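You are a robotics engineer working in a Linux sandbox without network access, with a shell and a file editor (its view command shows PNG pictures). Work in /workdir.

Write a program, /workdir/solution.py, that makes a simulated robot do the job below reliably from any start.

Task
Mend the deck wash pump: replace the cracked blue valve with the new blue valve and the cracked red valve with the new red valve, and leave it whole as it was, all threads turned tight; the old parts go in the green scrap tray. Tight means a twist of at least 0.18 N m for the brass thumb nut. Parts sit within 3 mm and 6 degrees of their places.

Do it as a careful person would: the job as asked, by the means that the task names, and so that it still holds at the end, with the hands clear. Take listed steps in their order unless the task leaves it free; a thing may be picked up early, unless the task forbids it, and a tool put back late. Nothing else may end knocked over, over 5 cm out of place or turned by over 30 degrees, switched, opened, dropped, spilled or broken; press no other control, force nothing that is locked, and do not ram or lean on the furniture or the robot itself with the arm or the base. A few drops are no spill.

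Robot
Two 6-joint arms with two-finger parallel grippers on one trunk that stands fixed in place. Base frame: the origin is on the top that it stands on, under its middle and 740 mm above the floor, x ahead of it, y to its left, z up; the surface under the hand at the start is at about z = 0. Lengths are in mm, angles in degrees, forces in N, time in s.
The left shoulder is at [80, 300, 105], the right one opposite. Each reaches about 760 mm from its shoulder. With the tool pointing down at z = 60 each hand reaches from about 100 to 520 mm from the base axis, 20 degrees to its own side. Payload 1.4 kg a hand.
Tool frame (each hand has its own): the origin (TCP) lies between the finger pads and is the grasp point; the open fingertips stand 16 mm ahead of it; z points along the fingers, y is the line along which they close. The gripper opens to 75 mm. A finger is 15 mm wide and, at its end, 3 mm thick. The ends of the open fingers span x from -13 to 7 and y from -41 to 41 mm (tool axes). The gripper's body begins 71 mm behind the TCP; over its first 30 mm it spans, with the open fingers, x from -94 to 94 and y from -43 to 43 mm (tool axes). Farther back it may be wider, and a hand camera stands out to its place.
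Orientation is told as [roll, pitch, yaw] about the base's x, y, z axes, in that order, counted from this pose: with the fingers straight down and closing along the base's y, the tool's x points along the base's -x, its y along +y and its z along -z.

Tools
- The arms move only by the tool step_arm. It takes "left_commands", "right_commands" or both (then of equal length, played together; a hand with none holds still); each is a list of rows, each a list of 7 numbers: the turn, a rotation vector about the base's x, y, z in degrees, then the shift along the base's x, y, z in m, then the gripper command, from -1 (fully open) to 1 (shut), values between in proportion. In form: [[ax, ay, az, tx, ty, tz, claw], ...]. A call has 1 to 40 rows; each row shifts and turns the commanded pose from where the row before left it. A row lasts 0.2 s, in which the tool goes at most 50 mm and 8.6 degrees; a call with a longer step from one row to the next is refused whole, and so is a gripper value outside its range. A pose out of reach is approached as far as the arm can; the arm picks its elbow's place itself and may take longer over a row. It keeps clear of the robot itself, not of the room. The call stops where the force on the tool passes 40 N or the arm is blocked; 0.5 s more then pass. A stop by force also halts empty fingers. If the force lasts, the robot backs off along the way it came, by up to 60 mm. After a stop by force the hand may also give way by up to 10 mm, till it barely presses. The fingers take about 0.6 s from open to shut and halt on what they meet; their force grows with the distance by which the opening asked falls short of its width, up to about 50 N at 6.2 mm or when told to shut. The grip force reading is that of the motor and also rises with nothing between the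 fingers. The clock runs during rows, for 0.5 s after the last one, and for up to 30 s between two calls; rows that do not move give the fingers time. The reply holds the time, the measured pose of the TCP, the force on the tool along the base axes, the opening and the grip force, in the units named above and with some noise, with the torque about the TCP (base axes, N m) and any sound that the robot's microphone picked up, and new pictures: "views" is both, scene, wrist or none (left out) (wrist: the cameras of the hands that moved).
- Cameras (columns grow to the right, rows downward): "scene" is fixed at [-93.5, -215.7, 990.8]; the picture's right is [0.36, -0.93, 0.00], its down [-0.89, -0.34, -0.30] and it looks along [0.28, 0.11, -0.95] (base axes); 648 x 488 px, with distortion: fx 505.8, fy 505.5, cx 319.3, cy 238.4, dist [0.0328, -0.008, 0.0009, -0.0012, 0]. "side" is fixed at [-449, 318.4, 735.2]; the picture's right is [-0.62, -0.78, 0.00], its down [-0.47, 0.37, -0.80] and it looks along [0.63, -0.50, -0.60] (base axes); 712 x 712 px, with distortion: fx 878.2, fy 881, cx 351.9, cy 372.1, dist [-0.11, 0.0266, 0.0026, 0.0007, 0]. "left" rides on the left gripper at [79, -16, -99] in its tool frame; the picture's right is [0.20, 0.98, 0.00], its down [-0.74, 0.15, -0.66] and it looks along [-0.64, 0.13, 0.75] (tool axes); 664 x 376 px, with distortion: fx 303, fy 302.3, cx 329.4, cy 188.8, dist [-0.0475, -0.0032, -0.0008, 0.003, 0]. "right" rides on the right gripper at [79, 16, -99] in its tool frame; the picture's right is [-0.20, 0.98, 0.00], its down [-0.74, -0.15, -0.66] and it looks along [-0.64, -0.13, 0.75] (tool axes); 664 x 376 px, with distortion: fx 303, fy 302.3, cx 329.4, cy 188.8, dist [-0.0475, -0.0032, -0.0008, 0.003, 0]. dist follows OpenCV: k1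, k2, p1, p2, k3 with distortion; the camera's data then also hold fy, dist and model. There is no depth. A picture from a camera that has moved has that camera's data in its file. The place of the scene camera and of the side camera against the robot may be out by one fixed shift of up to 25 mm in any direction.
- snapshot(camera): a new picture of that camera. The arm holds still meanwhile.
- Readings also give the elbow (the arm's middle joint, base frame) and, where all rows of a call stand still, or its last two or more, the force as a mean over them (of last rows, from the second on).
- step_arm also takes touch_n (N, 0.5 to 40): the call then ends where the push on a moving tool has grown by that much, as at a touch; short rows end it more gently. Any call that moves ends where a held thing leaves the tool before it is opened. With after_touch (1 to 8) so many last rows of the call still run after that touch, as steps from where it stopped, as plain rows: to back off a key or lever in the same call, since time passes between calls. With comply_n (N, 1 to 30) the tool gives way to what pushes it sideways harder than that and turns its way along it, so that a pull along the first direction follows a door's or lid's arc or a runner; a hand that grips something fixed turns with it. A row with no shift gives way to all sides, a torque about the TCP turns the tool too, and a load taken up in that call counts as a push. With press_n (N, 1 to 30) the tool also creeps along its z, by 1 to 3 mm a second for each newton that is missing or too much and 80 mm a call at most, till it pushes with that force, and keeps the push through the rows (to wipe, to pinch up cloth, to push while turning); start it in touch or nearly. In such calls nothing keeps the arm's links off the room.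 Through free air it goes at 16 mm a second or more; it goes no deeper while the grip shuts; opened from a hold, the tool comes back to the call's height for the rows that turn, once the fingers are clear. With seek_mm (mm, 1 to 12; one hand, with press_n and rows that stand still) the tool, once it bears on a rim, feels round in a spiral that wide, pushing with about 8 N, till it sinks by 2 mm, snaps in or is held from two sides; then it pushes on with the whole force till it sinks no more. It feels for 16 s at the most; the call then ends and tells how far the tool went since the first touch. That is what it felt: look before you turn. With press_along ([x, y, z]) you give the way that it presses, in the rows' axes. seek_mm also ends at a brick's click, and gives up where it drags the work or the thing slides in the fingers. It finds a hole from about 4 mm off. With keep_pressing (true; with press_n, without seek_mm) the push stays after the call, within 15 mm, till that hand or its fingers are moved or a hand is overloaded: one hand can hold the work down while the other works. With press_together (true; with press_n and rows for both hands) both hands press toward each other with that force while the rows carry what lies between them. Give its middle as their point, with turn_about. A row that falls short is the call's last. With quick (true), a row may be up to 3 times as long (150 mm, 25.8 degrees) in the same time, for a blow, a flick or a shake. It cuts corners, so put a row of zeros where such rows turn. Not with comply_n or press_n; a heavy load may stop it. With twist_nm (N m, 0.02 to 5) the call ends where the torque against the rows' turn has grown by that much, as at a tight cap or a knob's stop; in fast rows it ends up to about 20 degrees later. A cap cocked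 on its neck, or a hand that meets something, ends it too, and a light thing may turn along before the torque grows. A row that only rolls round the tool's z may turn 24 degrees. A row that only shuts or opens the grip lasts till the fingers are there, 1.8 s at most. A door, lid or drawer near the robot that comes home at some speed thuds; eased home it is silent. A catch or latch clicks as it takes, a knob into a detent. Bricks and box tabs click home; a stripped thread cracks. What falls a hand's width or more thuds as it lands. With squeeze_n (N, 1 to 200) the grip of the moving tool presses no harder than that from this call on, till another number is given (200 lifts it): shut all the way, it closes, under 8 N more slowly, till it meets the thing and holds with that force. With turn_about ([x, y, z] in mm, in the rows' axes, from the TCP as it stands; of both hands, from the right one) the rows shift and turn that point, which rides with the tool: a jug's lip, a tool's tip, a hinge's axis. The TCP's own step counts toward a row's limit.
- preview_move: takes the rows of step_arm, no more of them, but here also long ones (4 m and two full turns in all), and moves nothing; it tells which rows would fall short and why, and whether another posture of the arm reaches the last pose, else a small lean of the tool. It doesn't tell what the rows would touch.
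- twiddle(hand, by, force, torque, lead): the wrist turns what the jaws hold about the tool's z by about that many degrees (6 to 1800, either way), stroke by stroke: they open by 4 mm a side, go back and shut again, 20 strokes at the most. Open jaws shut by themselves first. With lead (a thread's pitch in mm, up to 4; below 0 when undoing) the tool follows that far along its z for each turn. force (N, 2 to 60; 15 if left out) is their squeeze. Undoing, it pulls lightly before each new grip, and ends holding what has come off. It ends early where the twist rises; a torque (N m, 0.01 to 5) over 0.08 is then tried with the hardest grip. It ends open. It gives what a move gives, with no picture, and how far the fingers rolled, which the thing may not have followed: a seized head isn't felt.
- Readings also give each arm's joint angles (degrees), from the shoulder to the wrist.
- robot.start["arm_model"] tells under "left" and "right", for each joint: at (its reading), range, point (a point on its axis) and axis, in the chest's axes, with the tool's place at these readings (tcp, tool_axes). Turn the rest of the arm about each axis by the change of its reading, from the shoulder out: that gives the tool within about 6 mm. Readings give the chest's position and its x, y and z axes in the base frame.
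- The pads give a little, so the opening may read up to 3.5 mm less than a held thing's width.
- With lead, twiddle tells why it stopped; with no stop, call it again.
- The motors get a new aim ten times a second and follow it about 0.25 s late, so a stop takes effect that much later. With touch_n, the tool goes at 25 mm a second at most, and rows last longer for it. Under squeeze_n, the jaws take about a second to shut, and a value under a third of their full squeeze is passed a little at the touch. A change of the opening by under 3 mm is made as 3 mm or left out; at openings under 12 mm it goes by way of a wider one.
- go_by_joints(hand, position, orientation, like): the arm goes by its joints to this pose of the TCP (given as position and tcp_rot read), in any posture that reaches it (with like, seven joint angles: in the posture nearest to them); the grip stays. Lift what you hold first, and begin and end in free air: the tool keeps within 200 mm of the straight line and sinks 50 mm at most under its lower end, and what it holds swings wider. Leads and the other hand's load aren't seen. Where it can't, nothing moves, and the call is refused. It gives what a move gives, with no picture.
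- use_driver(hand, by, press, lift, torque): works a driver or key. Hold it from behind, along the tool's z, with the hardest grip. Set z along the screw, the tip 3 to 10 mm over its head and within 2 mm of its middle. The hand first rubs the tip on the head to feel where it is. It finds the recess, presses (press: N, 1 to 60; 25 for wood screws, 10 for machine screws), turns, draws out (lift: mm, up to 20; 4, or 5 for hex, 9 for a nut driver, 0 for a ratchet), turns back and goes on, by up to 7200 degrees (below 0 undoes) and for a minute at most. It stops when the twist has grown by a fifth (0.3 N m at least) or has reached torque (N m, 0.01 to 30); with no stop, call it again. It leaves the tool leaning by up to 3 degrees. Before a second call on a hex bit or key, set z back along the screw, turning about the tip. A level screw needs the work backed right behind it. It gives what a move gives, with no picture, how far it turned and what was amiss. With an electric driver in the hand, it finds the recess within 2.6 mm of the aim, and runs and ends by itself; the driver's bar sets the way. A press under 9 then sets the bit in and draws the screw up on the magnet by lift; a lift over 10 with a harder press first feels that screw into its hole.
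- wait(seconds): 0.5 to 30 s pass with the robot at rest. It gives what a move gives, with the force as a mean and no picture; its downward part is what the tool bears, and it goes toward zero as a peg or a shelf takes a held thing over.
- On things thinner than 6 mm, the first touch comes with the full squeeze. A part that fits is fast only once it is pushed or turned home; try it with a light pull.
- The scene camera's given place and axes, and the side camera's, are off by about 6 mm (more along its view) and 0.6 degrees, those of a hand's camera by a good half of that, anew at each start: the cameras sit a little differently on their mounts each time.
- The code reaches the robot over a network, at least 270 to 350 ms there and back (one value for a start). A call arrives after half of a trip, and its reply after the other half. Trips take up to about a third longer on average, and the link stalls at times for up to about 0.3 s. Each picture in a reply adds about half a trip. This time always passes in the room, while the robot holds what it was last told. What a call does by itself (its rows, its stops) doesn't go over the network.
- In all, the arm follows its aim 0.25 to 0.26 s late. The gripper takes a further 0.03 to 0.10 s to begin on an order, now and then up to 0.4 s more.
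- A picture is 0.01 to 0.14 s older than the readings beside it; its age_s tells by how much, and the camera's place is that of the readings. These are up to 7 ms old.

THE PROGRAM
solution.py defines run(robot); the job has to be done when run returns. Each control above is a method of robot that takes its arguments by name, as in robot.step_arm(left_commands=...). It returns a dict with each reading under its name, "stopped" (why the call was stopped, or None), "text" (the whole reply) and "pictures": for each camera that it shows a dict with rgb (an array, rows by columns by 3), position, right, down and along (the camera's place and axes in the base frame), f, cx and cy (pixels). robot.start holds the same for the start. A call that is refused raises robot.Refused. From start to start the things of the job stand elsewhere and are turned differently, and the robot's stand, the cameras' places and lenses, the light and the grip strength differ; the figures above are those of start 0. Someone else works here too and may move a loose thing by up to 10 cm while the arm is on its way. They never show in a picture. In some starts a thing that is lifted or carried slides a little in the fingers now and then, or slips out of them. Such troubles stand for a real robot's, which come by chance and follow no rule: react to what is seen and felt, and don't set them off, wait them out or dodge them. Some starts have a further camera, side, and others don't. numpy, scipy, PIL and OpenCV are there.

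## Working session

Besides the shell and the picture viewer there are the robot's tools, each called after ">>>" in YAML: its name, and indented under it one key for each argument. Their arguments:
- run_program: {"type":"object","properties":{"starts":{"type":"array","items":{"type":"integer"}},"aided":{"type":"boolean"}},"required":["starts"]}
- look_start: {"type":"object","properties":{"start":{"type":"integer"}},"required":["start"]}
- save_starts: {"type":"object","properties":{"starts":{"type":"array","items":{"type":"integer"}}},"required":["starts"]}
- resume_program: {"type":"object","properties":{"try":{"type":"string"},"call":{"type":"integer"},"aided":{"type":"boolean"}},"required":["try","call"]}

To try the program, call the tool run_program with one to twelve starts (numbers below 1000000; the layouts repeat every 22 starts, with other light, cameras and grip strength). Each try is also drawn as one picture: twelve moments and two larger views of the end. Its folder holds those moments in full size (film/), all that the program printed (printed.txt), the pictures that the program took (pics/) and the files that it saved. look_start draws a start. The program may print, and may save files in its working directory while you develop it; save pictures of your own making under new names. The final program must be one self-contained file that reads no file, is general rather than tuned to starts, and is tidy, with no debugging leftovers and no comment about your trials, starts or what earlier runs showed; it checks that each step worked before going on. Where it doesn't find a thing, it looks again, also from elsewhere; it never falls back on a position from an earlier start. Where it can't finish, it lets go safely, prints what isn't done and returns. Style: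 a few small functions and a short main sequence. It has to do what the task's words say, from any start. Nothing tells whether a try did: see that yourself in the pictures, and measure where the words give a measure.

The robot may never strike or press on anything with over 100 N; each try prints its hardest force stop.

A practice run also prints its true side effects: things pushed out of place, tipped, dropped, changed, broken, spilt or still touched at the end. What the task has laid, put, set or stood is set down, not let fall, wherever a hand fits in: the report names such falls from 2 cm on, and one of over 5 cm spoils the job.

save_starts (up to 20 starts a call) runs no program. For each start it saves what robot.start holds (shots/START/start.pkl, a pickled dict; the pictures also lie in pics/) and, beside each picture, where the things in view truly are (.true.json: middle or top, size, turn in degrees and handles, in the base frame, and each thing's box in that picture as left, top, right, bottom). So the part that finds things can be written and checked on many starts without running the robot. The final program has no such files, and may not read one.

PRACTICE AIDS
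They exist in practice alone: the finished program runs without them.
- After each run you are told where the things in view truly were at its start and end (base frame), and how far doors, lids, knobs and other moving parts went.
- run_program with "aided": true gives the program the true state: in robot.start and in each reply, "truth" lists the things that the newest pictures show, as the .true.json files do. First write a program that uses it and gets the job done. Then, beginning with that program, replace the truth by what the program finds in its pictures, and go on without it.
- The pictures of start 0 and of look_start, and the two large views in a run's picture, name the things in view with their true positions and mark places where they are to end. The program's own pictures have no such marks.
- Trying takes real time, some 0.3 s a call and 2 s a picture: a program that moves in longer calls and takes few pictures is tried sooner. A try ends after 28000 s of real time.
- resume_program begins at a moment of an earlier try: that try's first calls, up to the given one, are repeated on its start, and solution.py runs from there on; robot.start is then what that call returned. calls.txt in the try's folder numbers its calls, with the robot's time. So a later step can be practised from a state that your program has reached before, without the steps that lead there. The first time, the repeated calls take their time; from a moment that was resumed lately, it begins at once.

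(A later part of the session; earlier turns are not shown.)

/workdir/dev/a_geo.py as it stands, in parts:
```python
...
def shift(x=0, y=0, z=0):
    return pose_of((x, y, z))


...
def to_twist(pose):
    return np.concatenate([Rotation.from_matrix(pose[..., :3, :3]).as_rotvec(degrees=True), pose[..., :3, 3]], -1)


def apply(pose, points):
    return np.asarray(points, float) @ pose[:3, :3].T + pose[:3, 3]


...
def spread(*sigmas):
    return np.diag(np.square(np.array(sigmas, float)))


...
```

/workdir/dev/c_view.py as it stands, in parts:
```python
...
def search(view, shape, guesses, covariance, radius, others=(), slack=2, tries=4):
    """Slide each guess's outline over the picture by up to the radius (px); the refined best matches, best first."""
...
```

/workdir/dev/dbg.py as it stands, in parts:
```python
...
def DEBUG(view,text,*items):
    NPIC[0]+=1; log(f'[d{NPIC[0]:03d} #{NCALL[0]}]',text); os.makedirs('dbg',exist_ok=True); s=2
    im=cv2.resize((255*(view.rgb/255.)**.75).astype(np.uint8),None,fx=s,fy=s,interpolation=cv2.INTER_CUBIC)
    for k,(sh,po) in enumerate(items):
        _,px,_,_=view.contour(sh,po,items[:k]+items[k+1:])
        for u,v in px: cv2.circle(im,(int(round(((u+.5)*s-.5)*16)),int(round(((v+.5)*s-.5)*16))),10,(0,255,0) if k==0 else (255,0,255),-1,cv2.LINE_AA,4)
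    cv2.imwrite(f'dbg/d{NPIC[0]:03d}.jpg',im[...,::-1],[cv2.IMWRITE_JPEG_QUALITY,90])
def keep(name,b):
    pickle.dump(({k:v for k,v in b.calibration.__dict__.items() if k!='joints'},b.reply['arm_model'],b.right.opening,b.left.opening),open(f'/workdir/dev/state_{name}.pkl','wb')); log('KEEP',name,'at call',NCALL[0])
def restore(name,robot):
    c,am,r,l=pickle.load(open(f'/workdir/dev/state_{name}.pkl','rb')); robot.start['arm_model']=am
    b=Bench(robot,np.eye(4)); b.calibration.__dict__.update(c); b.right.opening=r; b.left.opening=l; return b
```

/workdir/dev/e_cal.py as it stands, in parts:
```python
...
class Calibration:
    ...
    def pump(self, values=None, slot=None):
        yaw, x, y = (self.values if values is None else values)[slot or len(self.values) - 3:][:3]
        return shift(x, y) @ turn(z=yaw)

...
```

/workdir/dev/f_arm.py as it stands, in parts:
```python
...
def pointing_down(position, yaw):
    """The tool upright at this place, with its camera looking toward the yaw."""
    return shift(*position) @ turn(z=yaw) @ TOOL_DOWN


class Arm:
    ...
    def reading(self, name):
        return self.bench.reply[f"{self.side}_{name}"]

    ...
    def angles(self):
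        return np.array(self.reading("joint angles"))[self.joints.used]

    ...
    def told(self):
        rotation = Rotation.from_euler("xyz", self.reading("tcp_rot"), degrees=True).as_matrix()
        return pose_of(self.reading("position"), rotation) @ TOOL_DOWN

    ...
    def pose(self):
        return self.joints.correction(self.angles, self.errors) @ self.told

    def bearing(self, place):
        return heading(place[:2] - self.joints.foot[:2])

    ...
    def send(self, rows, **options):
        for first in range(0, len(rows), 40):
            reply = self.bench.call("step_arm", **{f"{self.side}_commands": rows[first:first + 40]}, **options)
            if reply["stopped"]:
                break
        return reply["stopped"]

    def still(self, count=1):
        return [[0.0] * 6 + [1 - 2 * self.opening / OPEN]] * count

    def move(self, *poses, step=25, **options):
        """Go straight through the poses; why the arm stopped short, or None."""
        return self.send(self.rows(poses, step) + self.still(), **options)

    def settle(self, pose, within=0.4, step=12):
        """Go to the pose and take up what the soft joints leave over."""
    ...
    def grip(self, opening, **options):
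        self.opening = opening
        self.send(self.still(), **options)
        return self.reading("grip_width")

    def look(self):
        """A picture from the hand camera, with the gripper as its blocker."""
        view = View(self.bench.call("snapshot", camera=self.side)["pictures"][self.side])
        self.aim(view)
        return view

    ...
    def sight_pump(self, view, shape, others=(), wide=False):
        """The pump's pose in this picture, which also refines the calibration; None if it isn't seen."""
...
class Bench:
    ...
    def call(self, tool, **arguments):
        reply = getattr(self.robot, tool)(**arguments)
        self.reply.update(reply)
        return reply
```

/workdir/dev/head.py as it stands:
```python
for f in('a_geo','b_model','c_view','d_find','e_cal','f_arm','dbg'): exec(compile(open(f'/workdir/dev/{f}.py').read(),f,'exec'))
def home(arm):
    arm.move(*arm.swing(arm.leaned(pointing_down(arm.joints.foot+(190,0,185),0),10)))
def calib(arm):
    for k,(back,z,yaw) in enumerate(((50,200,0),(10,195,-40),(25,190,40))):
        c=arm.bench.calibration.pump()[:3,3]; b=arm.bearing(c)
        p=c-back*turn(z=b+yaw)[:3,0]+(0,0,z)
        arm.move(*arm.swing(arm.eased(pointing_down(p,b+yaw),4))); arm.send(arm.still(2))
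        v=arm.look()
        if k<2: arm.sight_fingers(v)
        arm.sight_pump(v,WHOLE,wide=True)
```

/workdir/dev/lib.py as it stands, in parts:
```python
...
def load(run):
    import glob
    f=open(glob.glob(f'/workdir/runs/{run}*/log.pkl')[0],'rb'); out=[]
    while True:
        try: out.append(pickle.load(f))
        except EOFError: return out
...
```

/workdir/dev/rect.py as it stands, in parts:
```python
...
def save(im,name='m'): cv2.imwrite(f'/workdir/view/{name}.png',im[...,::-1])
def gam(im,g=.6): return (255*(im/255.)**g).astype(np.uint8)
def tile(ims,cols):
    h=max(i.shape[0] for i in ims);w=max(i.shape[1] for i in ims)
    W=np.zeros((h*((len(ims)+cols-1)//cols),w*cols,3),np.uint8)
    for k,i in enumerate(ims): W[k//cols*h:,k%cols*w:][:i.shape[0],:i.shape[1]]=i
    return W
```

```bash
cd /workdir; cat runs/006_start1/out.txt | cut -c1-330; cat runs/006_start1/calls.txt | tail -15; ls runs/006_start1 runs/006_start1/dbg; cat dev/lib.py dev/mont.py dev/rect.py
```

```text
  #1 step_ar r  t3.0 p[254.1, -298.1, 184.3] q4 81.9 F[1.0, -0.1, 0.5] Mz 0.03 w75.0/0.0  
  #2 step_ar l  t5.4 p[252.4, 300.9, 182.9] q4 81.7 F[0.5, 0.7, 0.9] Mz -0.05 w75.0/0.0  
  #3 step_ar l  t9.6 p[142.2, 25.6, 200.6] q4 82.9 F[-0.5, 0.9, -1.1] Mz 0.02 w75.0/0.2  
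  #4 step_ar l  t10.9 p[142.2, 25.6, 200.7] q4 82.9 F[0.7, 0.8, 0.0] Mz 0.01 w75.0/0.1  
[d001 #5] pump left 0.50 294 [ -1.25  -0.5    3.44  -4.78 -13.72   2.32]
  #6 step_ar l  t14.5 p[163.8, -13.1, 197.9] q4 80.4 F[-0.2, 2.1, -0.3] Mz 0.07 w75.0/0.0  
  #7 step_ar l  t15.7 p[163.8, -13.1, 198.0] q4 80.4 F[0.5, 1.2, -0.8] Mz -0.01 w75.0/0.1  
[d002 #8] pump left 0.52 167 [-0.19 -0.22  0.56 -2.21 -0.38  0.21]
  #9 step_ar l  t20.2 p[148.5, -3.7, 189.8] q4 80.9 F[-0.2, -0.1, 0.9] Mz 0.05 w75.0/0.1  
  #10 step_ar l  t21.4 p[148.7, -3.8, 189.9] q4 80.9 F[-0.2, -0.2, -1.5] Mz -0.02 w75.0/0.0  
[d003 #11] pump left 0.46 273 [-0.38 -0.05  0.13 -0.09 -1.27 -0.21]
  #12 step_ar l  t27.2 p[248.1, 297.9, 186.5] q4 83.0 F[-0.8, 0.3, -0.8] Mz -0.01 w75.0/0.0  
  #13 step_ar r  t30.8 p[146.6, -63.0, 201.7] q4 84.6 F[-0.3, 1.3, 0.4] Mz 0.01 w75.0/0.1  
  #14 step_ar r  t32.0 p[146.6, -63.0, 201.7] q4 84.6 F[0.8, 0.7, -0.1] Mz 0.0 w75.0/0.0  
[d004 #15] pump right 0.52 315 [ 2.19 -1.93  2.78 -7.73  9.34  2.92]
  #16 step_ar r  t35.7 p[161.8, -30.0, 196.1] q4 82.4 F[-0.5, 0.2, -0.2] Mz 0.03 w75.0/0.1  
  #17 step_ar r  t37.0 p[161.8, -30.0, 196.1] q4 82.4 F[-0.9, 0.6, -0.1] Mz -0.01 w75.0/0.0  
[d005 #18] pump right 0.48 261 [ 0.25  0.    0.06 -1.32  0.36 -0.91]
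  #19 step_ar r  t41.8 p[180.6, -49.0, 189.3] q4 83.1 F[1.1, 0.9, 0.3] Mz -0.02 w75.0/0.1  
  #20 step_ar r  t43.0 p[180.6, -49.0, 189.3] q4 83.1 F[0.7, 1.4, 1.1] Mz -0.01 w75.0/0.1  
[d006 #21] pump right 0.58 249 [-0.36 -0.04  0.38  0.42 -1.06  0.76]
  #22 step_ar r  t46.4 p[174.1, -83.1, 165.6] q4 86.0 F[0.0, 0.4, 0.6] Mz 0.03 w42.0/0.1  
  #23 step_ar r  t47.6 p[173.0, -83.4, 165.3] q4 86.0 F[2.1, 0.7, 1.1] Mz 0.03 w42.0/0.1  
  #24 step_ar r  t48.8 p[172.3, -83.7, 165.8] q4 86.0 F[0.7, 0.7, 0.7] Mz 0.01 w42.0/0.0  
[d007 #25] pump right 0.61 392 [ 0.14  0.21  0.1  -1.42  0.47 -0.9 ]
  #26 step_ar r  t51.1 p[170.3, -87.4, 142.9] q4 81.1 F[1.1, 0.9, 0.9] Mz 0.0 w42.0/0.0  
  #27 step_ar r  t52.3 p[170.6, -85.0, 142.4] q4 80.8 F[-0.1, -1.8, 0.1] Mz -0.04 w42.0/0.0  
  #28 step_ar r  t53.5 p[172.7, -84.7, 142.6] q4 80.8 F[-0.7, -1.1, -0.7] Mz -0.02 w42.0/0.1  
  #29 step_ar r  t54.8 p[172.6, -84.5, 143.4] q4 80.9 F[-0.5, 0.4, 0.0] Mz 0.02 w42.0/0.0  
  #30 step_ar r  t56.0 p[171.6, -84.6, 143.3] q4 81.1 F[-0.4, -0.6, 0.2] Mz -0.02 w42.0/0.1  
[d008 #31] pump right 0.60 394 [-0.1   0.1   0.41 -0.33 -0.56 -0.44]
  #32 step_ar r  t58.0 p[171.5, -85.0, 142.8] q4 81.0 F[0.0, -0.2, -0.1] Mz 0.0 w42.0/0.2  
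KEEP n1 at call 32
  #33 twiddle r {'by': -360, 'lead': -1.25, 'force': 20} t103.7 p[171.5, -83.5, 142.6] q4 80.8 F[0.9, -1.1, -0.6] Mz 0.01 w62.7/0.1  fingers rolled: -360.0 | strokes: 4
[d009 #34] pump right 0.57 302 [ 0.06  0.14  0.25 -0.21 -0.43  0.25]
[d010 #34] nut [ -0.08  -0.44  -0.03  58.23  -0.6  123.67] tool [ -0.21  -0.44 150.97  56.77   0.08 139.92]
  #35 twiddle r {'by': -360, 'lead': -1.25, 'force': 20} t152.5 p[171.6, -82.7, 141.7] q4 80.9 F[0.6, 0.4, 0.0] Mz 0.03 w62.4/0.0  fingers rolled: -360.0 | strokes: 4
[d011 #36] pump right 0.60 341 [-0.14  0.11  0.1  -0.42 -0.73 -0.12]
[d012 #36] nut [ -0.19  -0.34  -0.04  58.29   0.13 124.31] tool [ -0.62  -1.14 149.18  55.85   0.7  139.28]
  #37 twiddle r {'by': -360, 'lead': -1.25, 'force': 20} t216.4 p[170.0, -86.1, 141.9] q4 80.5 F[0.7, -0.1, 0.5] Mz 0.01 w74.9/0.0  fingers rolled: -360.0 | strokes: 4
[d013 #38] pump right 0.59 311 [ 0.    0.2  -0.08 -0.62 -1.23  0.11]
[d014 #38] nut [ -0.15  -0.18  -0.02  57.93   0.35 125.18] tool [ -0.54  -2.32 147.83  59.3   -0.17 139.46]
  #39 twiddle r {'by': -360, 'lead': -1.25, 'force': 20} t279.5 p[169.1, -85.7, 142.6] q4 81.2 F[-0.8, -0.9, -0.4] Mz 0.02 w75.0/0.1  fingers rolled: -360.0 | strokes: 4
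[d015 #40] pump right 0.50 269 [-0.05 -0.07 -0.08 -0.45 -0.78  0.72]
[d016 #40] nut [ -0.23  -0.17   0.04  58.1    0.02 125.39] tool [ -1.01  -2.5  146.05  58.8   -1.3  139.39]
26 51.1 s step_arm
27 52.3 s step_arm
28 53.5 s step_arm
29 54.8 s step_arm
30 56.0 s step_arm
31 56.3 s snapshot
32 58.0 s step_arm
33 103.7 s twiddle
34 104.0 s snapshot
35 152.5 s twiddle
36 152.8 s snapshot
37 216.4 s twiddle
38 216.7 s snapshot
39 279.5 s twiddle
40 279.8 s snapshot
runs/006_start1:
calls.txt
dbg
film
film.png
log.pkl
out.txt
pics
printed.txt
solution.py

runs/006_start1/dbg:
d001.jpg
d002.jpg
d003.jpg
d004.jpg
d005.jpg
d006.jpg
d007.jpg
d008.jpg
d009.jpg
d010.jpg
d011.jpg
d012.jpg
d013.jpg
d014.jpg
d015.jpg
d016.jpg
import numpy as np, pickle, cv2
from scipy.spatial.transform import Rotation as Rot
np.set_printoptions(precision=2,suppress=True,linewidth=160)
R0=np.diag([-1.,1,-1])
BASE={'left':np.array([60,300.]),'right':np.array([60,-300.])}
def ori(yaw,lean,az=None):
    az=yaw if az is None else az
    return (Rot.from_euler('z',az,degrees=True)*Rot.from_euler('y',-lean,degrees=True)*Rot.from_euler('z',yaw-az,degrees=True)).as_matrix()@R0
def azim(s,p): d=np.array(p[:2])-BASE[s]; return np.degrees(np.arctan2(d[1],d[0]))
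class Rec:
    """Records every reply."""
    def __init__(s,robot): s.r=robot; s.start=robot.start; s.Refused=robot.Refused; s.f=open('log.pkl','wb'); s.put('start',{},robot.start)
    def put(s,n,k,r): pickle.dump((n,k,r),s.f); s.f.flush()
    def __getattr__(s,n):
        def f(**k):
            r=getattr(s.r,n)(**k); s.put(n,k,r); return r
        return f
def load(run):
    import glob
    f=open(glob.glob(f'/workdir/runs/{run}*/log.pkl')[0],'rb'); out=[]
    while True:
        try: out.append(pickle.load(f))
        except EOFError: return out
def pose(r,s): return np.array(r[s+'_position']), Rot.from_euler('xyz',r[s+'_tcp_rot'],degrees=True).as_matrix()@R0
def extra(r): return ' | '.join(l for l in r['text'].split('\n') if not l.startswith(('left_','right_','chest','time_s')) and 'allow a turn' not in l)
class X:
    def __init__(s,robot):
        s.robot=Rec(robot); s.last=robot.start; s.cmd={h:pose(s.last,h) for h in BASE}; s.claw={h:-1 for h in BASE}
    def show(s,h,r,tag=''):
        s.last=r; a,b=pose(r,h); p,R=s.cmd[h]
        print(tag,h,'t',r['time_s'],'at',a,'err',a-p,Rot.from_matrix(b@R.T).as_rotvec(degrees=True).round(1),'q',r[h+'_joint angles'],'F',r[h+'_ft_force'],'M',r[h+'_wrist_torque'],'w',r[h+'_grip_width'],r[h+'_grip_force'],r['stopped'],extra(r))
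    def go(s,h,p,R=None,views='none',claw=None,step=30,still=0,**k):
        p0,Ra=s.cmd[h]; p=np.array(p,float); R=Ra if R is None else R
        if claw is not None: s.claw[h]=claw
        rv=Rot.from_matrix(R@Ra.T).as_rotvec(degrees=True)
        n=int(max(1,np.ceil(np.linalg.norm(p-p0)/step),np.ceil(np.linalg.norm(rv)/8)))
        rows=[[*(rv/n),*((p-p0)/n/1000),s.claw[h]]]*n+[[0]*6+[s.claw[h]]]*still
        r=s.robot.step_arm(**{h+'_commands':[[float(x) for x in w] for w in rows]},views=views,**k); s.cmd[h]=(p,R)
        s.show(h,r); return r
    def sync(s,h): s.cmd[h]=pose(s.last,h)
def truth(r,name): return [t for t in r['truth'] if t['name']==name and 'centre' in t]
import sys
from PIL import Image, ImageDraw
def mont(out,files,cols=2,scale=1.0):
    ims=[Image.open(f).convert('RGB') for f in files]
    ims=[i.resize((int(i.width*scale),int(i.height*scale)),Image.LANCZOS) for i in ims]
    w=max(i.width for i in ims);h=max(i.height for i in ims)
    W=Image.new('RGB',(w*cols,h*((len(ims)+cols-1)//cols)))
    for k,i in enumerate(ims):
        ImageDraw.Draw(i).text((3,3),files[k].split('/')[-1],fill=(0,255,0))
        W.paste(i,((k%cols)*w,(k//cols)*h))
    W.save(out)
if __name__=='__main__':
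    mont('/workdir/view/m.png',sys.argv[3:],int(sys.argv[1]),float(sys.argv[2]))
import sys; sys.path.insert(0,'/workdir/dev')
from sfm import *
def rect(p,R,t,o,ex,ey,xr,yr,s=4,grid=10):
    xs,ys=np.meshgrid(np.arange(xr[0],xr[1],1/s),np.arange(yr[1],yr[0],-1/s))
    P=o+xs.reshape(-1,1)*ex+ys.reshape(-1,1)*ey
    C=(P-t)@R; ok=(C[:,2]>10)&(np.abs(C[:,0])<1.3*C[:,2])&(np.abs(C[:,1])<.8*C[:,2])
    uv=proj(p,R,t,P); uv[~ok]=-9
    return cv2.remap(p['rgb'],uv.reshape(*xs.shape,2).astype(np.float32),None,cv2.INTER_CUBIC)
def ticks(im,xr,yr,s=4,grid=10):
    im=im.copy()
    for x in range(-200,200,grid):
        for y in range(-200,200,grid):
            cv2.circle(im,(int(round((x-xr[0])*s)),int(round((yr[1]-y)*s))),1 if x and y else 2,(0,255,0),-1)
    return im
def save(im,name='m'): cv2.imwrite(f'/workdir/view/{name}.png',im[...,::-1])
def gam(im,g=.6): return (255*(im/255.)**g).astype(np.uint8)
def tile(ims,cols):
    h=max(i.shape[0] for i in ims);w=max(i.shape[1] for i in ims)
    W=np.zeros((h*((len(ims)+cols-1)//cols),w*cols,3),np.uint8)
    for k,i in enumerate(ims): W[k//cols*h:,k%cols*w:][:i.shape[0],:i.shape[1]]=i
    return W
```

View /workdir/start0/pics/000_scene.png

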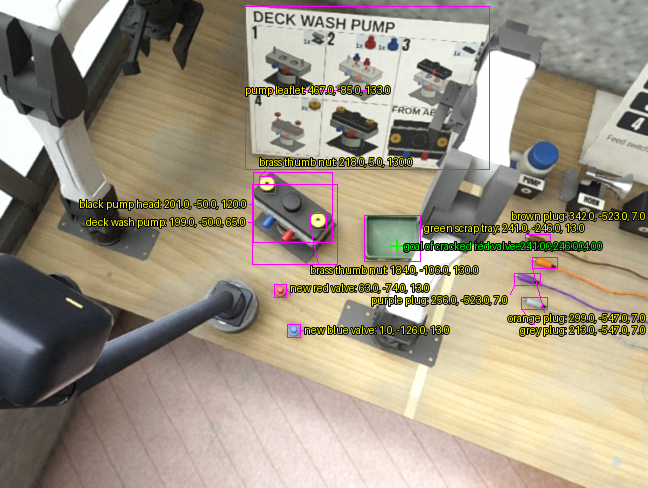

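```bash
cd /workdir; python3 - <<'E'
import sys; sys.path.insert(0,'dev')
from lib import *
from rect import tile,save,gam
L=load('006_start1')
ims=[]
for i,(n,k,r) in enumerate(L):
    if n=='snapshot' and i>=31:
        im=r['pictures']['right']['rgb']
        ims.append(cv2.resize(gam(im[100:280,220:440],.8),None,fx=2.6,fy=2.6,interpolation=cv2.INTER_CUBIC))
    if n=='twiddle': print(r['text']); 
save(tile(ims,3))
print([ (t['name'],t) for t in L[-1][2]['truth']])
E
```

```text
time_s: 103.7
left_position: [248.2, 297.9, 186.9]
left_tcp_rot: [-1.8, -9.6, 3.9]
left_ft_force: [-0.4, 0.4, 0.3]
left_mean force: [-0.1, 0.37, -0.09]
left_wrist_torque: [0.0, 0.03, -0.01]
left_grip_width: 75.0
left_grip_force: 0.0
left_joint angles: [-1.2, -15.6, 0.0, 102.8, 83.1, 88.6, 2.6]
left_elbow: [9.2, 299.0, 359.1]
right_position: [171.5, -83.5, 142.6]
right_tcp_rot: [1.9, 1.4, 64.7]
right_ft_force: [0.9, -1.1, -0.6]
right_mean force: [0.15, 0.03, -0.42]
right_wrist_torque: [-0.01, -0.02, 0.01]
right_grip_width: 62.7
right_grip_force: 0.1
right_joint angles: [62.0, 4.7, 0.0, 95.9, 80.8, 88.1, -2.7]
right_elbow: [79.8, -263.1, 367.8]
chest position: [-0.0, 0.1, 105.0]
chest axes: [[1.0, 0.0, 0.0], [0.0, 1.0, 0.0], [0.0, 0.0, 1.0]]
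fingers rolled: -360.0
strokes: 4
time_s: 152.5
left_position: [248.3, 297.9, 186.9]
left_tcp_rot: [-1.8, -9.6, 3.9]
left_ft_force: [-0.6, 0.9, -0.8]
left_mean force: [-0.01, -0.12, 0.1]
left_wrist_torque: [0.01, 0.02, -0.03]
left_grip_width: 75.0
left_grip_force: 0.1
left_joint angles: [-1.2, -15.6, 0.0, 102.8, 83.1, 88.6, 2.6]
left_elbow: [9.2, 299.0, 359.1]
right_position: [171.6, -82.7, 141.7]
right_tcp_rot: [1.1, 1.7, 62.8]
right_ft_force: [0.6, 0.4, 0.0]
right_mean force: [0.2, 0.06, -0.1]
right_wrist_torque: [-0.01, -0.01, 0.03]
right_grip_width: 62.4
right_grip_force: 0.0
right_joint angles: [62.2, 5.2, 0.0, 95.7, 80.9, 89.0, -0.6]
right_elbow: [80.1, -261.0, 367.8]
chest position: [-0.0, 0.1, 105.0]
chest axes: [[1.0, 0.0, 0.0], [0.0, 1.0, 0.0], [0.0, 0.0, 1.0]]
fingers rolled: -360.0
strokes: 4
time_s: 216.4
left_position: [248.2, 297.9, 186.9]
left_tcp_rot: [-1.8, -9.6, 3.9]
left_ft_force: [0.0, 0.6, 0.0]
left_mean force: [-0.13, 0.03, -0.02]
left_wrist_torque: [0.0, 0.01, -0.01]
left_grip_width: 75.0
left_grip_force: 0.0
left_joint angles: [-1.2, -15.6, 0.0, 102.8, 83.1, 88.6, 2.6]
left_elbow: [9.2, 299.0, 359.1]
right_position: [170.0, -86.1, 141.9]
right_tcp_rot: [0.3, 1.4, 61.3]
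right_ft_force: [0.7, -0.1, 0.5]
right_mean force: [0.46, 0.04, 0.47]
right_wrist_torque: [0.03, 0.0, 0.01]
right_grip_width: 74.9
right_grip_force: 0.0
right_joint angles: [62.4, 4.0, 0.0, 96.9, 80.5, 89.7, 1.0]
right_elbow: [77.9, -266.1, 368.1]
chest position: [-0.0, 0.1, 105.0]
chest axes: [[1.0, 0.0, 0.0], [0.0, 1.0, 0.0], [0.0, 0.0, 1.0]]
fingers rolled: -360.0
strokes: 4
time_s: 279.5
left_position: [248.3, 298.0, 187.0]
left_tcp_rot: [-1.8, -9.6, 3.9]
left_ft_force: [-0.2, -1.1, -1.2]
left_mean force: [-0.16, 0.3, -0.06]
left_wrist_torque: [0.04, 0.01, 0.03]
left_grip_width: 75.0
left_grip_force: 0.0
left_joint angles: [-1.3, -15.6, 0.0, 102.8, 83.1, 88.6, 2.6]
left_elbow: [9.2, 299.0, 359.1]
right_position: [169.1, -85.7, 142.6]
right_tcp_rot: [0.0, 2.0, 59.5]
right_ft_force: [-0.8, -0.9, -0.4]
right_mean force: [-0.51, -1.11, -0.77]
right_wrist_torque: [0.0, -0.04, 0.02]
right_grip_width: 75.0
right_grip_force: 0.1
right_joint angles: [62.4, 4.6, 0.0, 96.2, 81.2, 89.9, 2.9]
right_elbow: [79.0, -263.7, 367.9]
chest position: [-0.0, 0.1, 105.0]
chest axes: [[1.0, 0.0, 0.0], [0.0, 1.0, 0.0], [0.0, 0.0, 1.0]]
fingers rolled: -360.0
strokes: 4
[('deck wash pump', {'name': 'deck wash pump', 'centre': [164.0, -21.0, 65.0], 'size': [148.0, 109.0, 129.0], 'yaw': -89.0, 'tilt': 0, 'foot_top_z': [0.0, 129.0]}), ('new blue valve', {'name': 'new blue valve', 'centre': [55.0, -108.0, 13.0], 'size': [24.0, 24.0, 25.0], 'yaw': -88.0, 'tilt': 0, 'foot_top_z': [0.0, 25.0]}), ('new red valve', {'name': 'new red valve', 'centre': [166.0, -163.0, 13.0], 'size': [24.0, 24.0, 25.0], 'yaw': -82.0, 'tilt': 0, 'foot_top_z': [0.0, 25.0]}), ('black pump head', {'name': 'black pump head', 'centre': [167.0, -20.0, 120.0], 'size': [148.0, 56.0, 40.0], 'yaw': -89.0, 'tilt': 0, 'foot_top_z': [100.0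, 141.0]}), ('brass thumb nut', {'name': 'brass thumb nut', 'centre': [165.0, 37.0, 130.0], 'size': [28.0, 27.0, 15.0], 'yaw': -89.0, 'tilt': 0, 'foot_top_z': [122.0, 137.0]}), ('brass thumb nut', {'name': 'brass thumb nut', 'centre': [167.0, -79.0, 134.0], 'size': [28.0, 27.0, 15.0], 'yaw': -87.0, 'tilt': 0, 'foot_top_z': [126.0, 141.0]}), ('green scrap tray', {'name': 'green scrap tray', 'top': [203.0, -257.0, 4.0], 'size': [100.0, 80.0], 'yaw': 86.0}), ('green scrap tray', {'name': 'green scrap tray', 'centre': [203.0, -257.0, 13.0], 'size': [110.0, 90.0, 25.0], 'yaw': -94.0, 'tilt': 0, 'foot_top_z': [0.0, 25.0]}), ('pump leaflet', {'name': 'pump leaflet', 'centre': [497.0, -9.0, 133.0], 'size': [420.0, 193.0, 265.0], 'yaw': -94.0, 'tilt': 0, 'foot_top_z': [0.0, 265.0]})]
```

View /workdir/view/m.png

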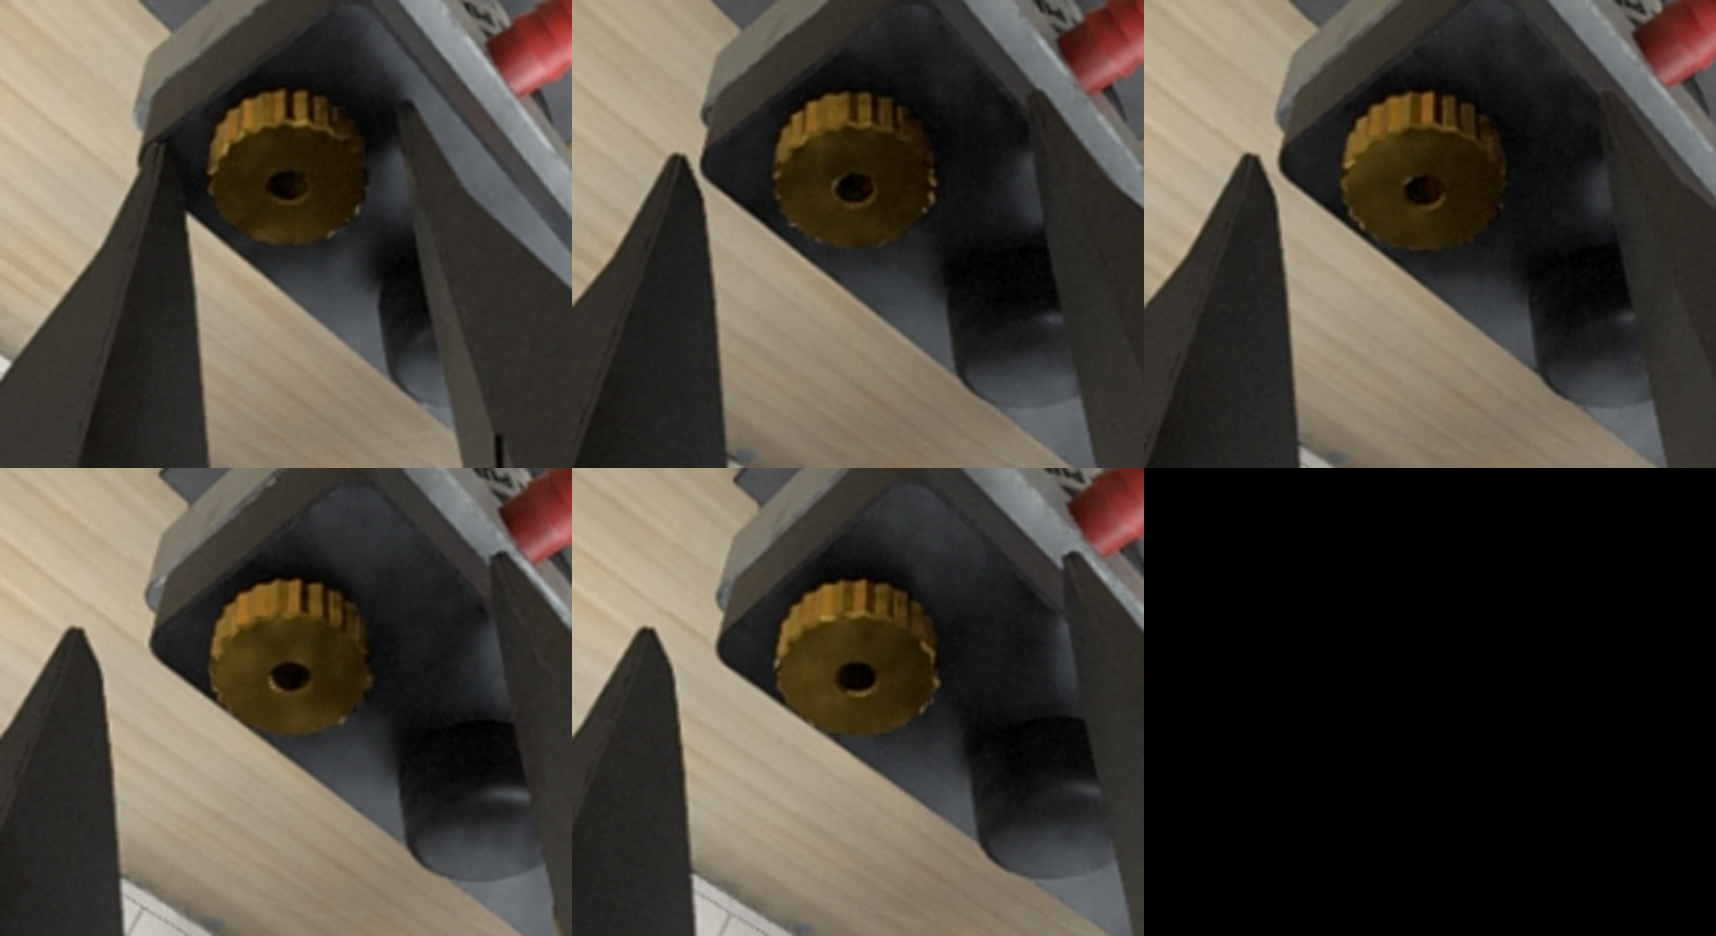

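```bash
cd /workdir; cat > solution.py <<'E'
exec(open('/workdir/dev/head.py').read())
def run(robot):
    robot=Rec(robot)
    b=restore('n1',robot); a=b.right
    log(a.joints.range)
    a.opening=42
    for i in range(5):
        P=b.calibration.pump(); n=apply(P,(58,0,144.5+i))
        a.settle(pointing_down(n,a.bearing(n)))
        b.call('twiddle',hand='right',by=-360,lead=-1.0,force=20)
        if a.reading('grip_width')<32: break
    a.opening=0
    v=a.look(); P=a.sight_pump(v,COVERED)
    a.move(shift(z=25)@a.pose,step=5)
    v=a.look(); P=a.sight_pump(v,COVERED)
    keep('n2',b)
E
```

```text
(no output)
```

>>> resume_program:
  try: "006_start1"
  call: 40
  aided: true

```text
start 1: the program ran to its end; ended at 410 s after 19 calls; force stops 0; side effects: none; picture: runs/007_start1/film.png
truly, at the start (base frame, mm): deck wash pump middle [164.0, -21.0, 65.0], turned -89.0 degrees; new blue valve middle [55.0, -108.0, 13.0], turned -88.0 degrees; new red valve middle [166.0, -163.0, 13.0], turned -82.0 degrees; black pump head middle [166.0, -21.0, 120.0], turned -89.0 degrees; brass thumb nut middle [165.0, 37.0, 130.0], turned -89.0 degrees; brass thumb nut middle [168.0, -79.0, 130.0], turned -89.0 degrees; green scrap tray top [203.0, -257.0, 4.0], turned 86.0 degrees; green scrap tray middle [203.0, -257.0, 13.0], turned -94.0 degrees; brown plug middle [342.0, -523.0, 7.0], turned 0.0 degrees; purple plug middle [256.0, -523.0, 7.0], turned 0.0 degrees; orange plug middle [299.0, -547.0, 7.0], turned 0.0 degrees; pump leaflet middle [497.0, -9.0, 133.0], turned -94.0 degrees; grey plug middle [213.0, -547.0, 7.0], turned 0.0 degrees
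truly, at the end (base frame, mm): deck wash pump middle [165.0, -21.0, 65.0], turned -88.0 degrees; new blue valve middle [55.0, -108.0, 13.0], turned -88.0 degrees; new red valve middle [166.0, -163.0, 13.0], turned -82.0 degrees; black pump head middle [168.0, -20.0, 121.0], turned -89.0 degrees; brass thumb nut middle [166.0, 37.0, 130.0], turned -88.0 degrees; brass thumb nut middle [150.0, -203.0, 13.0], turned -45.0 degrees; green scrap tray top [203.0, -257.0, 4.0], turned 86.0 degrees; green scrap tray middle [203.0, -257.0, 13.0], turned -94.0 degrees; pump leaflet middle [497.0, -9.0, 133.0], turned -94.0 degrees
```

```bash
cd /workdir; ls runs; cat runs/007*/out.txt | cut -c1-330
```

```text
003_start0
004_start0
004_start1
004_start4
005_start1
005_start4
006_start1
007_start1
[[-148.  173.]
 [ -88.  118.]
 [   2.  175.]
 [ -88.   88.]
 [   2.  178.]
 [-118.  118.]]
  #1 step_ar r  t281.2 p[172.3, -84.5, 146.2] q4 81.6 F[0.5, 0.4, 0.4] Mz -0.02 w42.0/0.0  
  #2 step_ar r  t282.4 p[171.9, -84.9, 146.2] q4 81.7 F[-0.4, 1.3, -0.9] Mz 0.0 w42.0/0.1  
  #3 step_ar r  t283.6 p[171.6, -84.3, 147.0] q4 81.8 F[-0.5, -0.6, -1.4] Mz -0.02 w42.0/0.0  
  #4 step_ar r  t284.8 p[171.7, -84.6, 147.9] q4 82.0 F[0.7, 1.1, 0.2] Mz -0.02 w42.0/0.1  
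  #5 step_ar r  t286.1 p[171.8, -84.6, 147.4] q4 81.9 F[-1.2, 0.3, 1.2] Mz -0.03 w42.0/0.1  
  #6 twiddle r {'by': -360, 'lead': -1.0, 'force': 20} t322.3 p[170.4, -83.3, 145.3] q4 81.2 F[-0.1, 0.7, 0.8] Mz 0.02 w41.3/0.1  fingers rolled: -360.0 | strokes: 4
  #7 step_ar r  t323.5 p[172.4, -84.1, 148.9] q4 82.0 F[0.1, 0.0, 0.2] Mz 0.02 w41.3/0.0  
  #8 step_ar r  t324.7 p[171.5, -86.2, 146.9] q4 82.0 F[0.4, 1.2, 1.2] Mz -0.02 w41.3/0.1  
  #9 step_ar r  t326.0 p[172.2, -84.7, 147.7] q4 82.0 F[-0.8, -0.2, -0.2] Mz 0.01 w41.3/0.0  
  #10 twiddle r {'by': -360, 'lead': -1.0, 'force': 20} t363.4 p[170.4, -84.0, 146.4] q4 80.8 F[-0.1, 0.3, -0.9] Mz 0.01 w41.3/0.1  fingers rolled: -360.0 | strokes: 4
  #11 step_ar r  t364.6 p[172.7, -84.6, 149.1] q4 82.2 F[-1.1, -0.6, -0.7] Mz -0.04 w41.3/0.0  
  #12 step_ar r  t365.9 p[172.6, -84.7, 148.9] q4 82.2 F[0.1, -0.2, -2.1] Mz -0.03 w41.3/0.1  
  #13 step_ar r  t367.1 p[171.3, -85.1, 149.0] q4 82.3 F[-0.5, -0.6, -0.4] Mz 0.01 w41.3/0.2  
  #14 step_ar r  t368.3 p[171.3, -85.3, 148.9] q4 82.4 F[-1.2, -1.2, -0.2] Mz 0.02 w41.3/0.1  
  #15 step_ar r  t369.6 p[171.8, -83.9, 148.9] q4 82.4 F[-1.1, -1.4, -1.1] Mz -0.02 w41.3/0.0  
  #16 twiddle r {'by': -360, 'lead': -1.0, 'force': 20} t407.6 p[168.5, -85.0, 145.7] q4 81.3 F[1.4, 1.4, 1.8] Mz 0.0 w5.3/22.4 the grip shut on nothing heard: thud | fingers rolled: -280.0 | strokes: 3 | stopped: the grip shut on nothing
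[d001 #17] pump right 0.41 157 [-0.38 -0.17 -0.13  0.21  0.07 -0.5 ]
  #18 step_ar r  t409.8 p[169.2, -86.9, 160.1] q4 84.9 F[0.4, 0.4, -0.9] Mz -0.02 w0.0/41.3 stopped in row 4 (right hand): the held thing left the tool; the commanded pose is now the measured one stopped in row 4 (right hand): the held thing left the tool; the commanded pose is now the measured one
[d002 #19] pump right 0.51 177 [-0.11  0.46  0.11  1.81 -0.91 -0.4 ]
KEEP n2 at call 19
```

```bash
cd /workdir; ls -l --time-style=full-iso runs/007_start1 runs/007_start1/* runs/006_start1/dbg runs/006_start1/solution.py runs/005_start1/pics runs/005_start4/pics | cut -c24-120 | head -120; cat runs/007_start1/calls.txt | tail -22
```

```text
t     988 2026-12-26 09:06:20.010617577 +0000 runs/006_start1/solution.py
t    1129 1970-01-01 00:00:00.000000000 +0000 runs/007_start1/calls.txt
t 1560059 1970-01-01 00:00:00.000000000 +0000 runs/007_start1/film.png
t 2309153 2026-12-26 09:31:53.119155980 +0000 runs/007_start1/log.pkl
t    2339 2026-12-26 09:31:53.443653337 +0000 runs/007_start1/out.txt
t       0 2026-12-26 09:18:01.704345723 +0000 runs/007_start1/printed.txt
t     552 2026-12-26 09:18:01.180321594 +0000 runs/007_start1/solution.py



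t    275 1970-01-01 00:00:00.000000000 +0000 000_left.json
t 303711 1970-01-01 00:00:00.000000000 +0000 000_left.png
t    275 1970-01-01 00:00:00.000000000 +0000 000_right.json
t 335825 1970-01-01 00:00:00.000000000 +0000 000_right.png
t    272 1970-01-01 00:00:00.000000000 +0000 000_scene.json
t 525747 1970-01-01 00:00:00.000000000 +0000 000_scene.png
t    272 1970-01-01 00:00:00.000000000 +0000 000_side.json
t 687702 1970-01-01 00:00:00.000000000 +0000 000_side.png
t    276 1970-01-01 00:00:00.000000000 +0000 005_right.json
t 323142 1970-01-01 00:00:00.000000000 +0000 005_right.png
t    277 1970-01-01 00:00:00.000000000 +0000 006_right.json
t 323787 1970-01-01 00:00:00.000000000 +0000 006_right.png
t    278 1970-01-01 00:00:00.000000000 +0000 007_right.json
t 322837 1970-01-01 00:00:00.000000000 +0000 007_right.png
t    278 1970-01-01 00:00:00.000000000 +0000 009_right.json
t 320488 1970-01-01 00:00:00.000000000 +0000 009_right.png
t    272 1970-01-01 00:00:00.000000000 +0000 014_left.json
t 303757 1970-01-01 00:00:00.000000000 +0000 014_left.png
t    273 1970-01-01 00:00:00.000000000 +0000 015_left.json
t 306965 1970-01-01 00:00:00.000000000 +0000 015_left.png
t    275 1970-01-01 00:00:00.000000000 +0000 017_left.json
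t 306041 1970-01-01 00:00:00.000000000 +0000 017_left.png
t    274 1970-01-01 00:00:00.000000000 +0000 018_left.json
t 304772 1970-01-01 00:00:00.000000000 +0000 018_left.png



t    275 1970-01-01 00:00:00.000000000 +0000 000_left.json
t 296539 1970-01-01 00:00:00.000000000 +0000 000_left.png
t    275 1970-01-01 00:00:00.000000000 +0000 000_right.json
t 306743 1970-01-01 00:00:00.000000000 +0000 000_right.png
t    271 1970-01-01 00:00:00.000000000 +0000 000_scene.json
t 511141 1970-01-01 00:00:00.000000000 +0000 000_scene.png
t    270 1970-01-01 00:00:00.000000000 +0000 000_side.json
t 711366 1970-01-01 00:00:00.000000000 +0000 000_side.png
t    277 1970-01-01 00:00:00.000000000 +0000 005_right.json
t 298670 1970-01-01 00:00:00.000000000 +0000 005_right.png
t    278 1970-01-01 00:00:00.000000000 +0000 006_right.json
t 300470 1970-01-01 00:00:00.000000000 +0000 006_right.png
t    277 1970-01-01 00:00:00.000000000 +0000 007_right.json
t 302347 1970-01-01 00:00:00.000000000 +0000 007_right.png
t    277 1970-01-01 00:00:00.000000000 +0000 009_right.json
t 302095 1970-01-01 00:00:00.000000000 +0000 009_right.png
t    274 1970-01-01 00:00:00.000000000 +0000 014_left.json
t 305184 1970-01-01 00:00:00.000000000 +0000 014_left.png
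t    275 1970-01-01 00:00:00.000000000 +0000 015_left.json
t 306092 1970-01-01 00:00:00.000000000 +0000 015_left.png
t    275 1970-01-01 00:00:00.000000000 +0000 017_left.json
t 305727 1970-01-01 00:00:00.000000000 +0000 017_left.png
t    274 1970-01-01 00:00:00.000000000 +0000 018_left.json
t 303945 1970-01-01 00:00:00.000000000 +0000 018_left.png



t 145599 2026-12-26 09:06:38.403100618 +0000 d001.jpg
t 144082 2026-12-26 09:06:45.545279375 +0000 d002.jpg
t 144157 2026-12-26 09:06:54.048772268 +0000 d003.jpg
t 147367 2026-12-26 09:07:09.120453220 +0000 d004.jpg
t 137030 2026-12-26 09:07:16.620548403 +0000 d005.jpg
t 132556 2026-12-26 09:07:25.792508886 +0000 d006.jpg
t 144555 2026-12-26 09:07:34.239102659 +0000 d007.jpg
t 144344 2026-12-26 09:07:44.027103017 +0000 d008.jpg
t 137567 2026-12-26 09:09:22.835106628 +0000 d009.jpg
t 127635 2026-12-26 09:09:23.182339149 +0000 d010.jpg
t 139007 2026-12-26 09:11:37.869851791 +0000 d011.jpg
t 128772 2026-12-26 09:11:38.157951644 +0000 d012.jpg
t 140906 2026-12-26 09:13:56.440039982 +0000 d013.jpg
t 131742 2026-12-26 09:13:56.725422855 +0000 d014.jpg
t 140212 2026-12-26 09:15:42.447415873 +0000 d015.jpg
t 130746 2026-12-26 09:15:42.733982496 +0000 d016.jpg



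t    1129 1970-01-01 00:00:00.000000000 +0000 calls.txt
t    4096 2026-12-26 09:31:53.347155988 +0000 dbg
t    4096 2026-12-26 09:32:32.623157424 +0000 film
t 1560059 1970-01-01 00:00:00.000000000 +0000 film.png
t 2309153 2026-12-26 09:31:53.119155980 +0000 log.pkl
t    2339 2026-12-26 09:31:53.443653337 +0000 out.txt
t    4096 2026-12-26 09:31:53.109783577 +0000 pics
t       0 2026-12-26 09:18:01.704345723 +0000 printed.txt
t     552 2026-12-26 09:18:01.180321594 +0000 solution.py



t 139615 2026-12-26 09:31:45.927313005 +0000 d001.jpg
t 140198 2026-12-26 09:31:53.351997083 +0000 d002.jpg



t 291318 1970-01-01 00:00:00.000000000 +0000 00_0s.png
t 253364 1970-01-01 00:00:00.000000000 +0000 01_11s.png
t 255403 1970-01-01 00:00:00.000000000 +0000 02_16s.png
t 262711 1970-01-01 00:00:00.000000000 +0000 03_27s.png
t 265817 1970-01-01 00:00:00.000000000 +0000 04_32s.png
t 266251 1970-01-01 00:00:00.000000000 +0000 05_48s.png
t 266238 1970-01-01 00:00:00.000000000 +0000 06_54s.png
t 266807 1970-01-01 00:00:00.000000000 +0000 07_152s.png
t 266945 1970-01-01 00:00:00.000000000 +0000 08_216s.png
t 266463 1970-01-01 00:00:00.000000000 +0000 09_322s.png
t 266495 1970-01-01 00:00:00.000000000 +0000 10_363s.png
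t 283489 1970-01-01 00:00:00.000000000 +0000 11_410s.png



t    276 1970-01-01 00:00:00.000000000 +0000 054_right.json
t 353493 1970-01-01 00:00:00.000000000 +0000 054_right.png
t    274 1970-01-01 00:00:00.000000000 +0000 074_right.json
t 354476 1970-01-01 00:00:00.000000000 +0000 074_right.png
t    276 1970-01-01 00:00:00.000000000 +0000 076_right.json
38 216.7 s snapshot
39 279.5 s twiddle
40 279.8 s snapshot
41 281.2 s step_arm
42 282.4 s step_arm
43 283.6 s step_arm
44 284.8 s step_arm
45 286.1 s step_arm
46 322.3 s twiddle
47 323.5 s step_arm
48 324.7 s step_arm
49 326.0 s step_arm
50 363.4 s twiddle
51 364.6 s step_arm
52 365.9 s step_arm
53 367.1 s step_arm
54 368.3 s step_arm
55 369.6 s step_arm
56 407.6 s twiddle
57 407.9 s snapshot
58 409.8 s step_arm
59 410.1 s snapshot
```

View /workdir/runs/007_start1/dbg/d002.jpg

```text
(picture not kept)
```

```bash
cd /workdir; ls -l --time-style=full-iso runs/00[45]*/{solution.py,log.pkl,printed.txt} | cut -c24-120; for r in runs/00[45]*; do tail -1 $r/calls.txt; done
cat > solution.py <<'E'
exec(open('/workdir/dev/head.py').read())
import time
def run(robot):
    robot=Rec(robot)
    b=restore('n1',robot); a=b.right
    P=b.calibration.pump()
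    def nut(tag):
        v=a.look(); P=a.sight_pump(v,COVERED)
        f=search(v,NUT,[P@shift(58,0,122+z) for z in range(0,14,2)],spread(1,1,1,1,1,5),4,[(COVERED,P)])[0]
        DEBUG(v,f'{tag} nut {to_twist(inv(P)@f.pose)} {f.share:.2f} tool {to_twist(inv(P)@a.pose@TOOL_DOWN)}',(NUT,f.pose))
    def roll(deg,rise=0,rate=24):
        n=int(np.ceil(abs(deg)/rate)); ax=a.told[:3,2]
        return [[*map(float,ax*deg/n),0,0,rise/n/1000,1-2*a.opening/OPEN]]*n
    n=apply(P,(58,0,140.5)); base=pointing_down(n,a.bearing(n))
    log(b.call('preview_move',right_commands=roll(110))['text'])
    a.opening=36
    a.send(roll(110-a.angles[5])+a.still()); log(a.angles,time.time()%1000)
    nut('start')
    for i in range(13):
        t=time.time()
        a.grip(0,squeeze_n=25); 
        a.send(roll(-220,.6)+a.still()); log(a.angles,time.time()-t)
        z0=a.told[2,3]
        if i>=8 or i==2:
            nut('held')
            a.send([[0,0,0,0,0,.0015,1]]*2+a.still(2)); log('rise',a.told[2,3]-z0)
            nut('pulled')
            if a.told[2,3]-z0>2.2 and i>2: break
            a.send([[0,0,0,0,0,-.0015,1]]*2+a.still(1))
        a.grip(36)
        a.send(roll(220)+a.still()); log(a.angles,time.time()-t)
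        if i%3==0 or i>=8: nut(f'open {i}')
    a.send([[0,0,0,0,0,.003,1]]*4+a.still(2)); nut('up')
    keep('n2',b)
E
```

```text
t 35659287 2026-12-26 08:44:53.104084773 +0000 runs/004_start0/log.pkl
t     9475 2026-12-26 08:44:53.104084773 +0000 runs/004_start0/printed.txt
t      784 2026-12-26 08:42:00.991690821 +0000 runs/004_start0/solution.py
t 35656256 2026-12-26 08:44:52.895052903 +0000 runs/004_start1/log.pkl
t     9306 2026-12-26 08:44:52.895052903 +0000 runs/004_start1/printed.txt
t      784 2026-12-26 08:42:01.595657265 +0000 runs/004_start1/solution.py
t 35657222 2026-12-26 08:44:48.670350367 +0000 runs/004_start4/log.pkl
t     9319 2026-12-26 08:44:48.671052749 +0000 runs/004_start4/printed.txt
t      784 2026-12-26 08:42:01.835472401 +0000 runs/004_start4/solution.py
t 10003246 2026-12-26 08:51:52.627068244 +0000 runs/005_start1/log.pkl
t        0 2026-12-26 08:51:08.675066638 +0000 runs/005_start1/printed.txt
t      445 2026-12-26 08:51:08.077552413 +0000 runs/005_start1/solution.py
t 10003041 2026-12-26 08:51:50.659068172 +0000 runs/005_start4/log.pkl
t        0 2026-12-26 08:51:09.047564615 +0000 runs/005_start4/printed.txt
t      445 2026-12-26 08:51:08.520224276 +0000 runs/005_start4/solution.py
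50 118.1 s step_arm
50 115.1 s step_arm
50 114.5 s step_arm
14 31.6 s step_arm
14 31.4 s step_arm
```

>>> resume_program:
  try: "006_start1"
  call: 32
  aided: true

```text
start 1: the program ran to its end; ended at 199 s after 76 calls; force stops 0; side effects: none; picture: runs/008_start1/film.png
truly, at the start (base frame, mm): deck wash pump middle [164.0, -21.0, 65.0], turned -89.0 degrees; new blue valve middle [55.0, -108.0, 13.0], turned -88.0 degrees; new red valve middle [166.0, -163.0, 13.0], turned -82.0 degrees; black pump head middle [166.0, -21.0, 120.0], turned -89.0 degrees; brass thumb nut middle [165.0, 37.0, 130.0], turned -89.0 degrees; brass thumb nut middle [168.0, -79.0, 130.0], turned -89.0 degrees; green scrap tray top [203.0, -257.0, 4.0], turned 86.0 degrees; green scrap tray middle [203.0, -257.0, 13.0], turned -94.0 degrees; brown plug middle [342.0, -523.0, 7.0], turned 0.0 degrees; purple plug middle [256.0, -523.0, 7.0], turned 0.0 degrees; orange plug middle [299.0, -547.0, 7.0], turned 0.0 degrees; pump leaflet middle [497.0, -9.0, 133.0], turned -94.0 degrees; grey plug middle [213.0, -547.0, 7.0], turned 0.0 degrees
truly, at the end (base frame, mm): deck wash pump middle [164.0, -21.0, 65.0], turned -89.0 degrees; new blue valve middle [55.0, -108.0, 13.0], turned -88.0 degrees; new red valve middle [165.0, -166.0, 13.0], turned -84.0 degrees; black pump head middle [167.0, -21.0, 121.0], turned -89.0 degrees; brass thumb nut middle [165.0, 37.0, 130.0], turned -89.0 degrees; brass thumb nut middle [183.0, -142.0, 13.0], turned 24.0 degrees; green scrap tray top [203.0, -257.0, 4.0], turned 86.0 degrees; green scrap tray middle [203.0, -257.0, 13.0], turned -94.0 degrees; pump leaflet middle [497.0, -9.0, 133.0],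 turned -94.0 degrees
```

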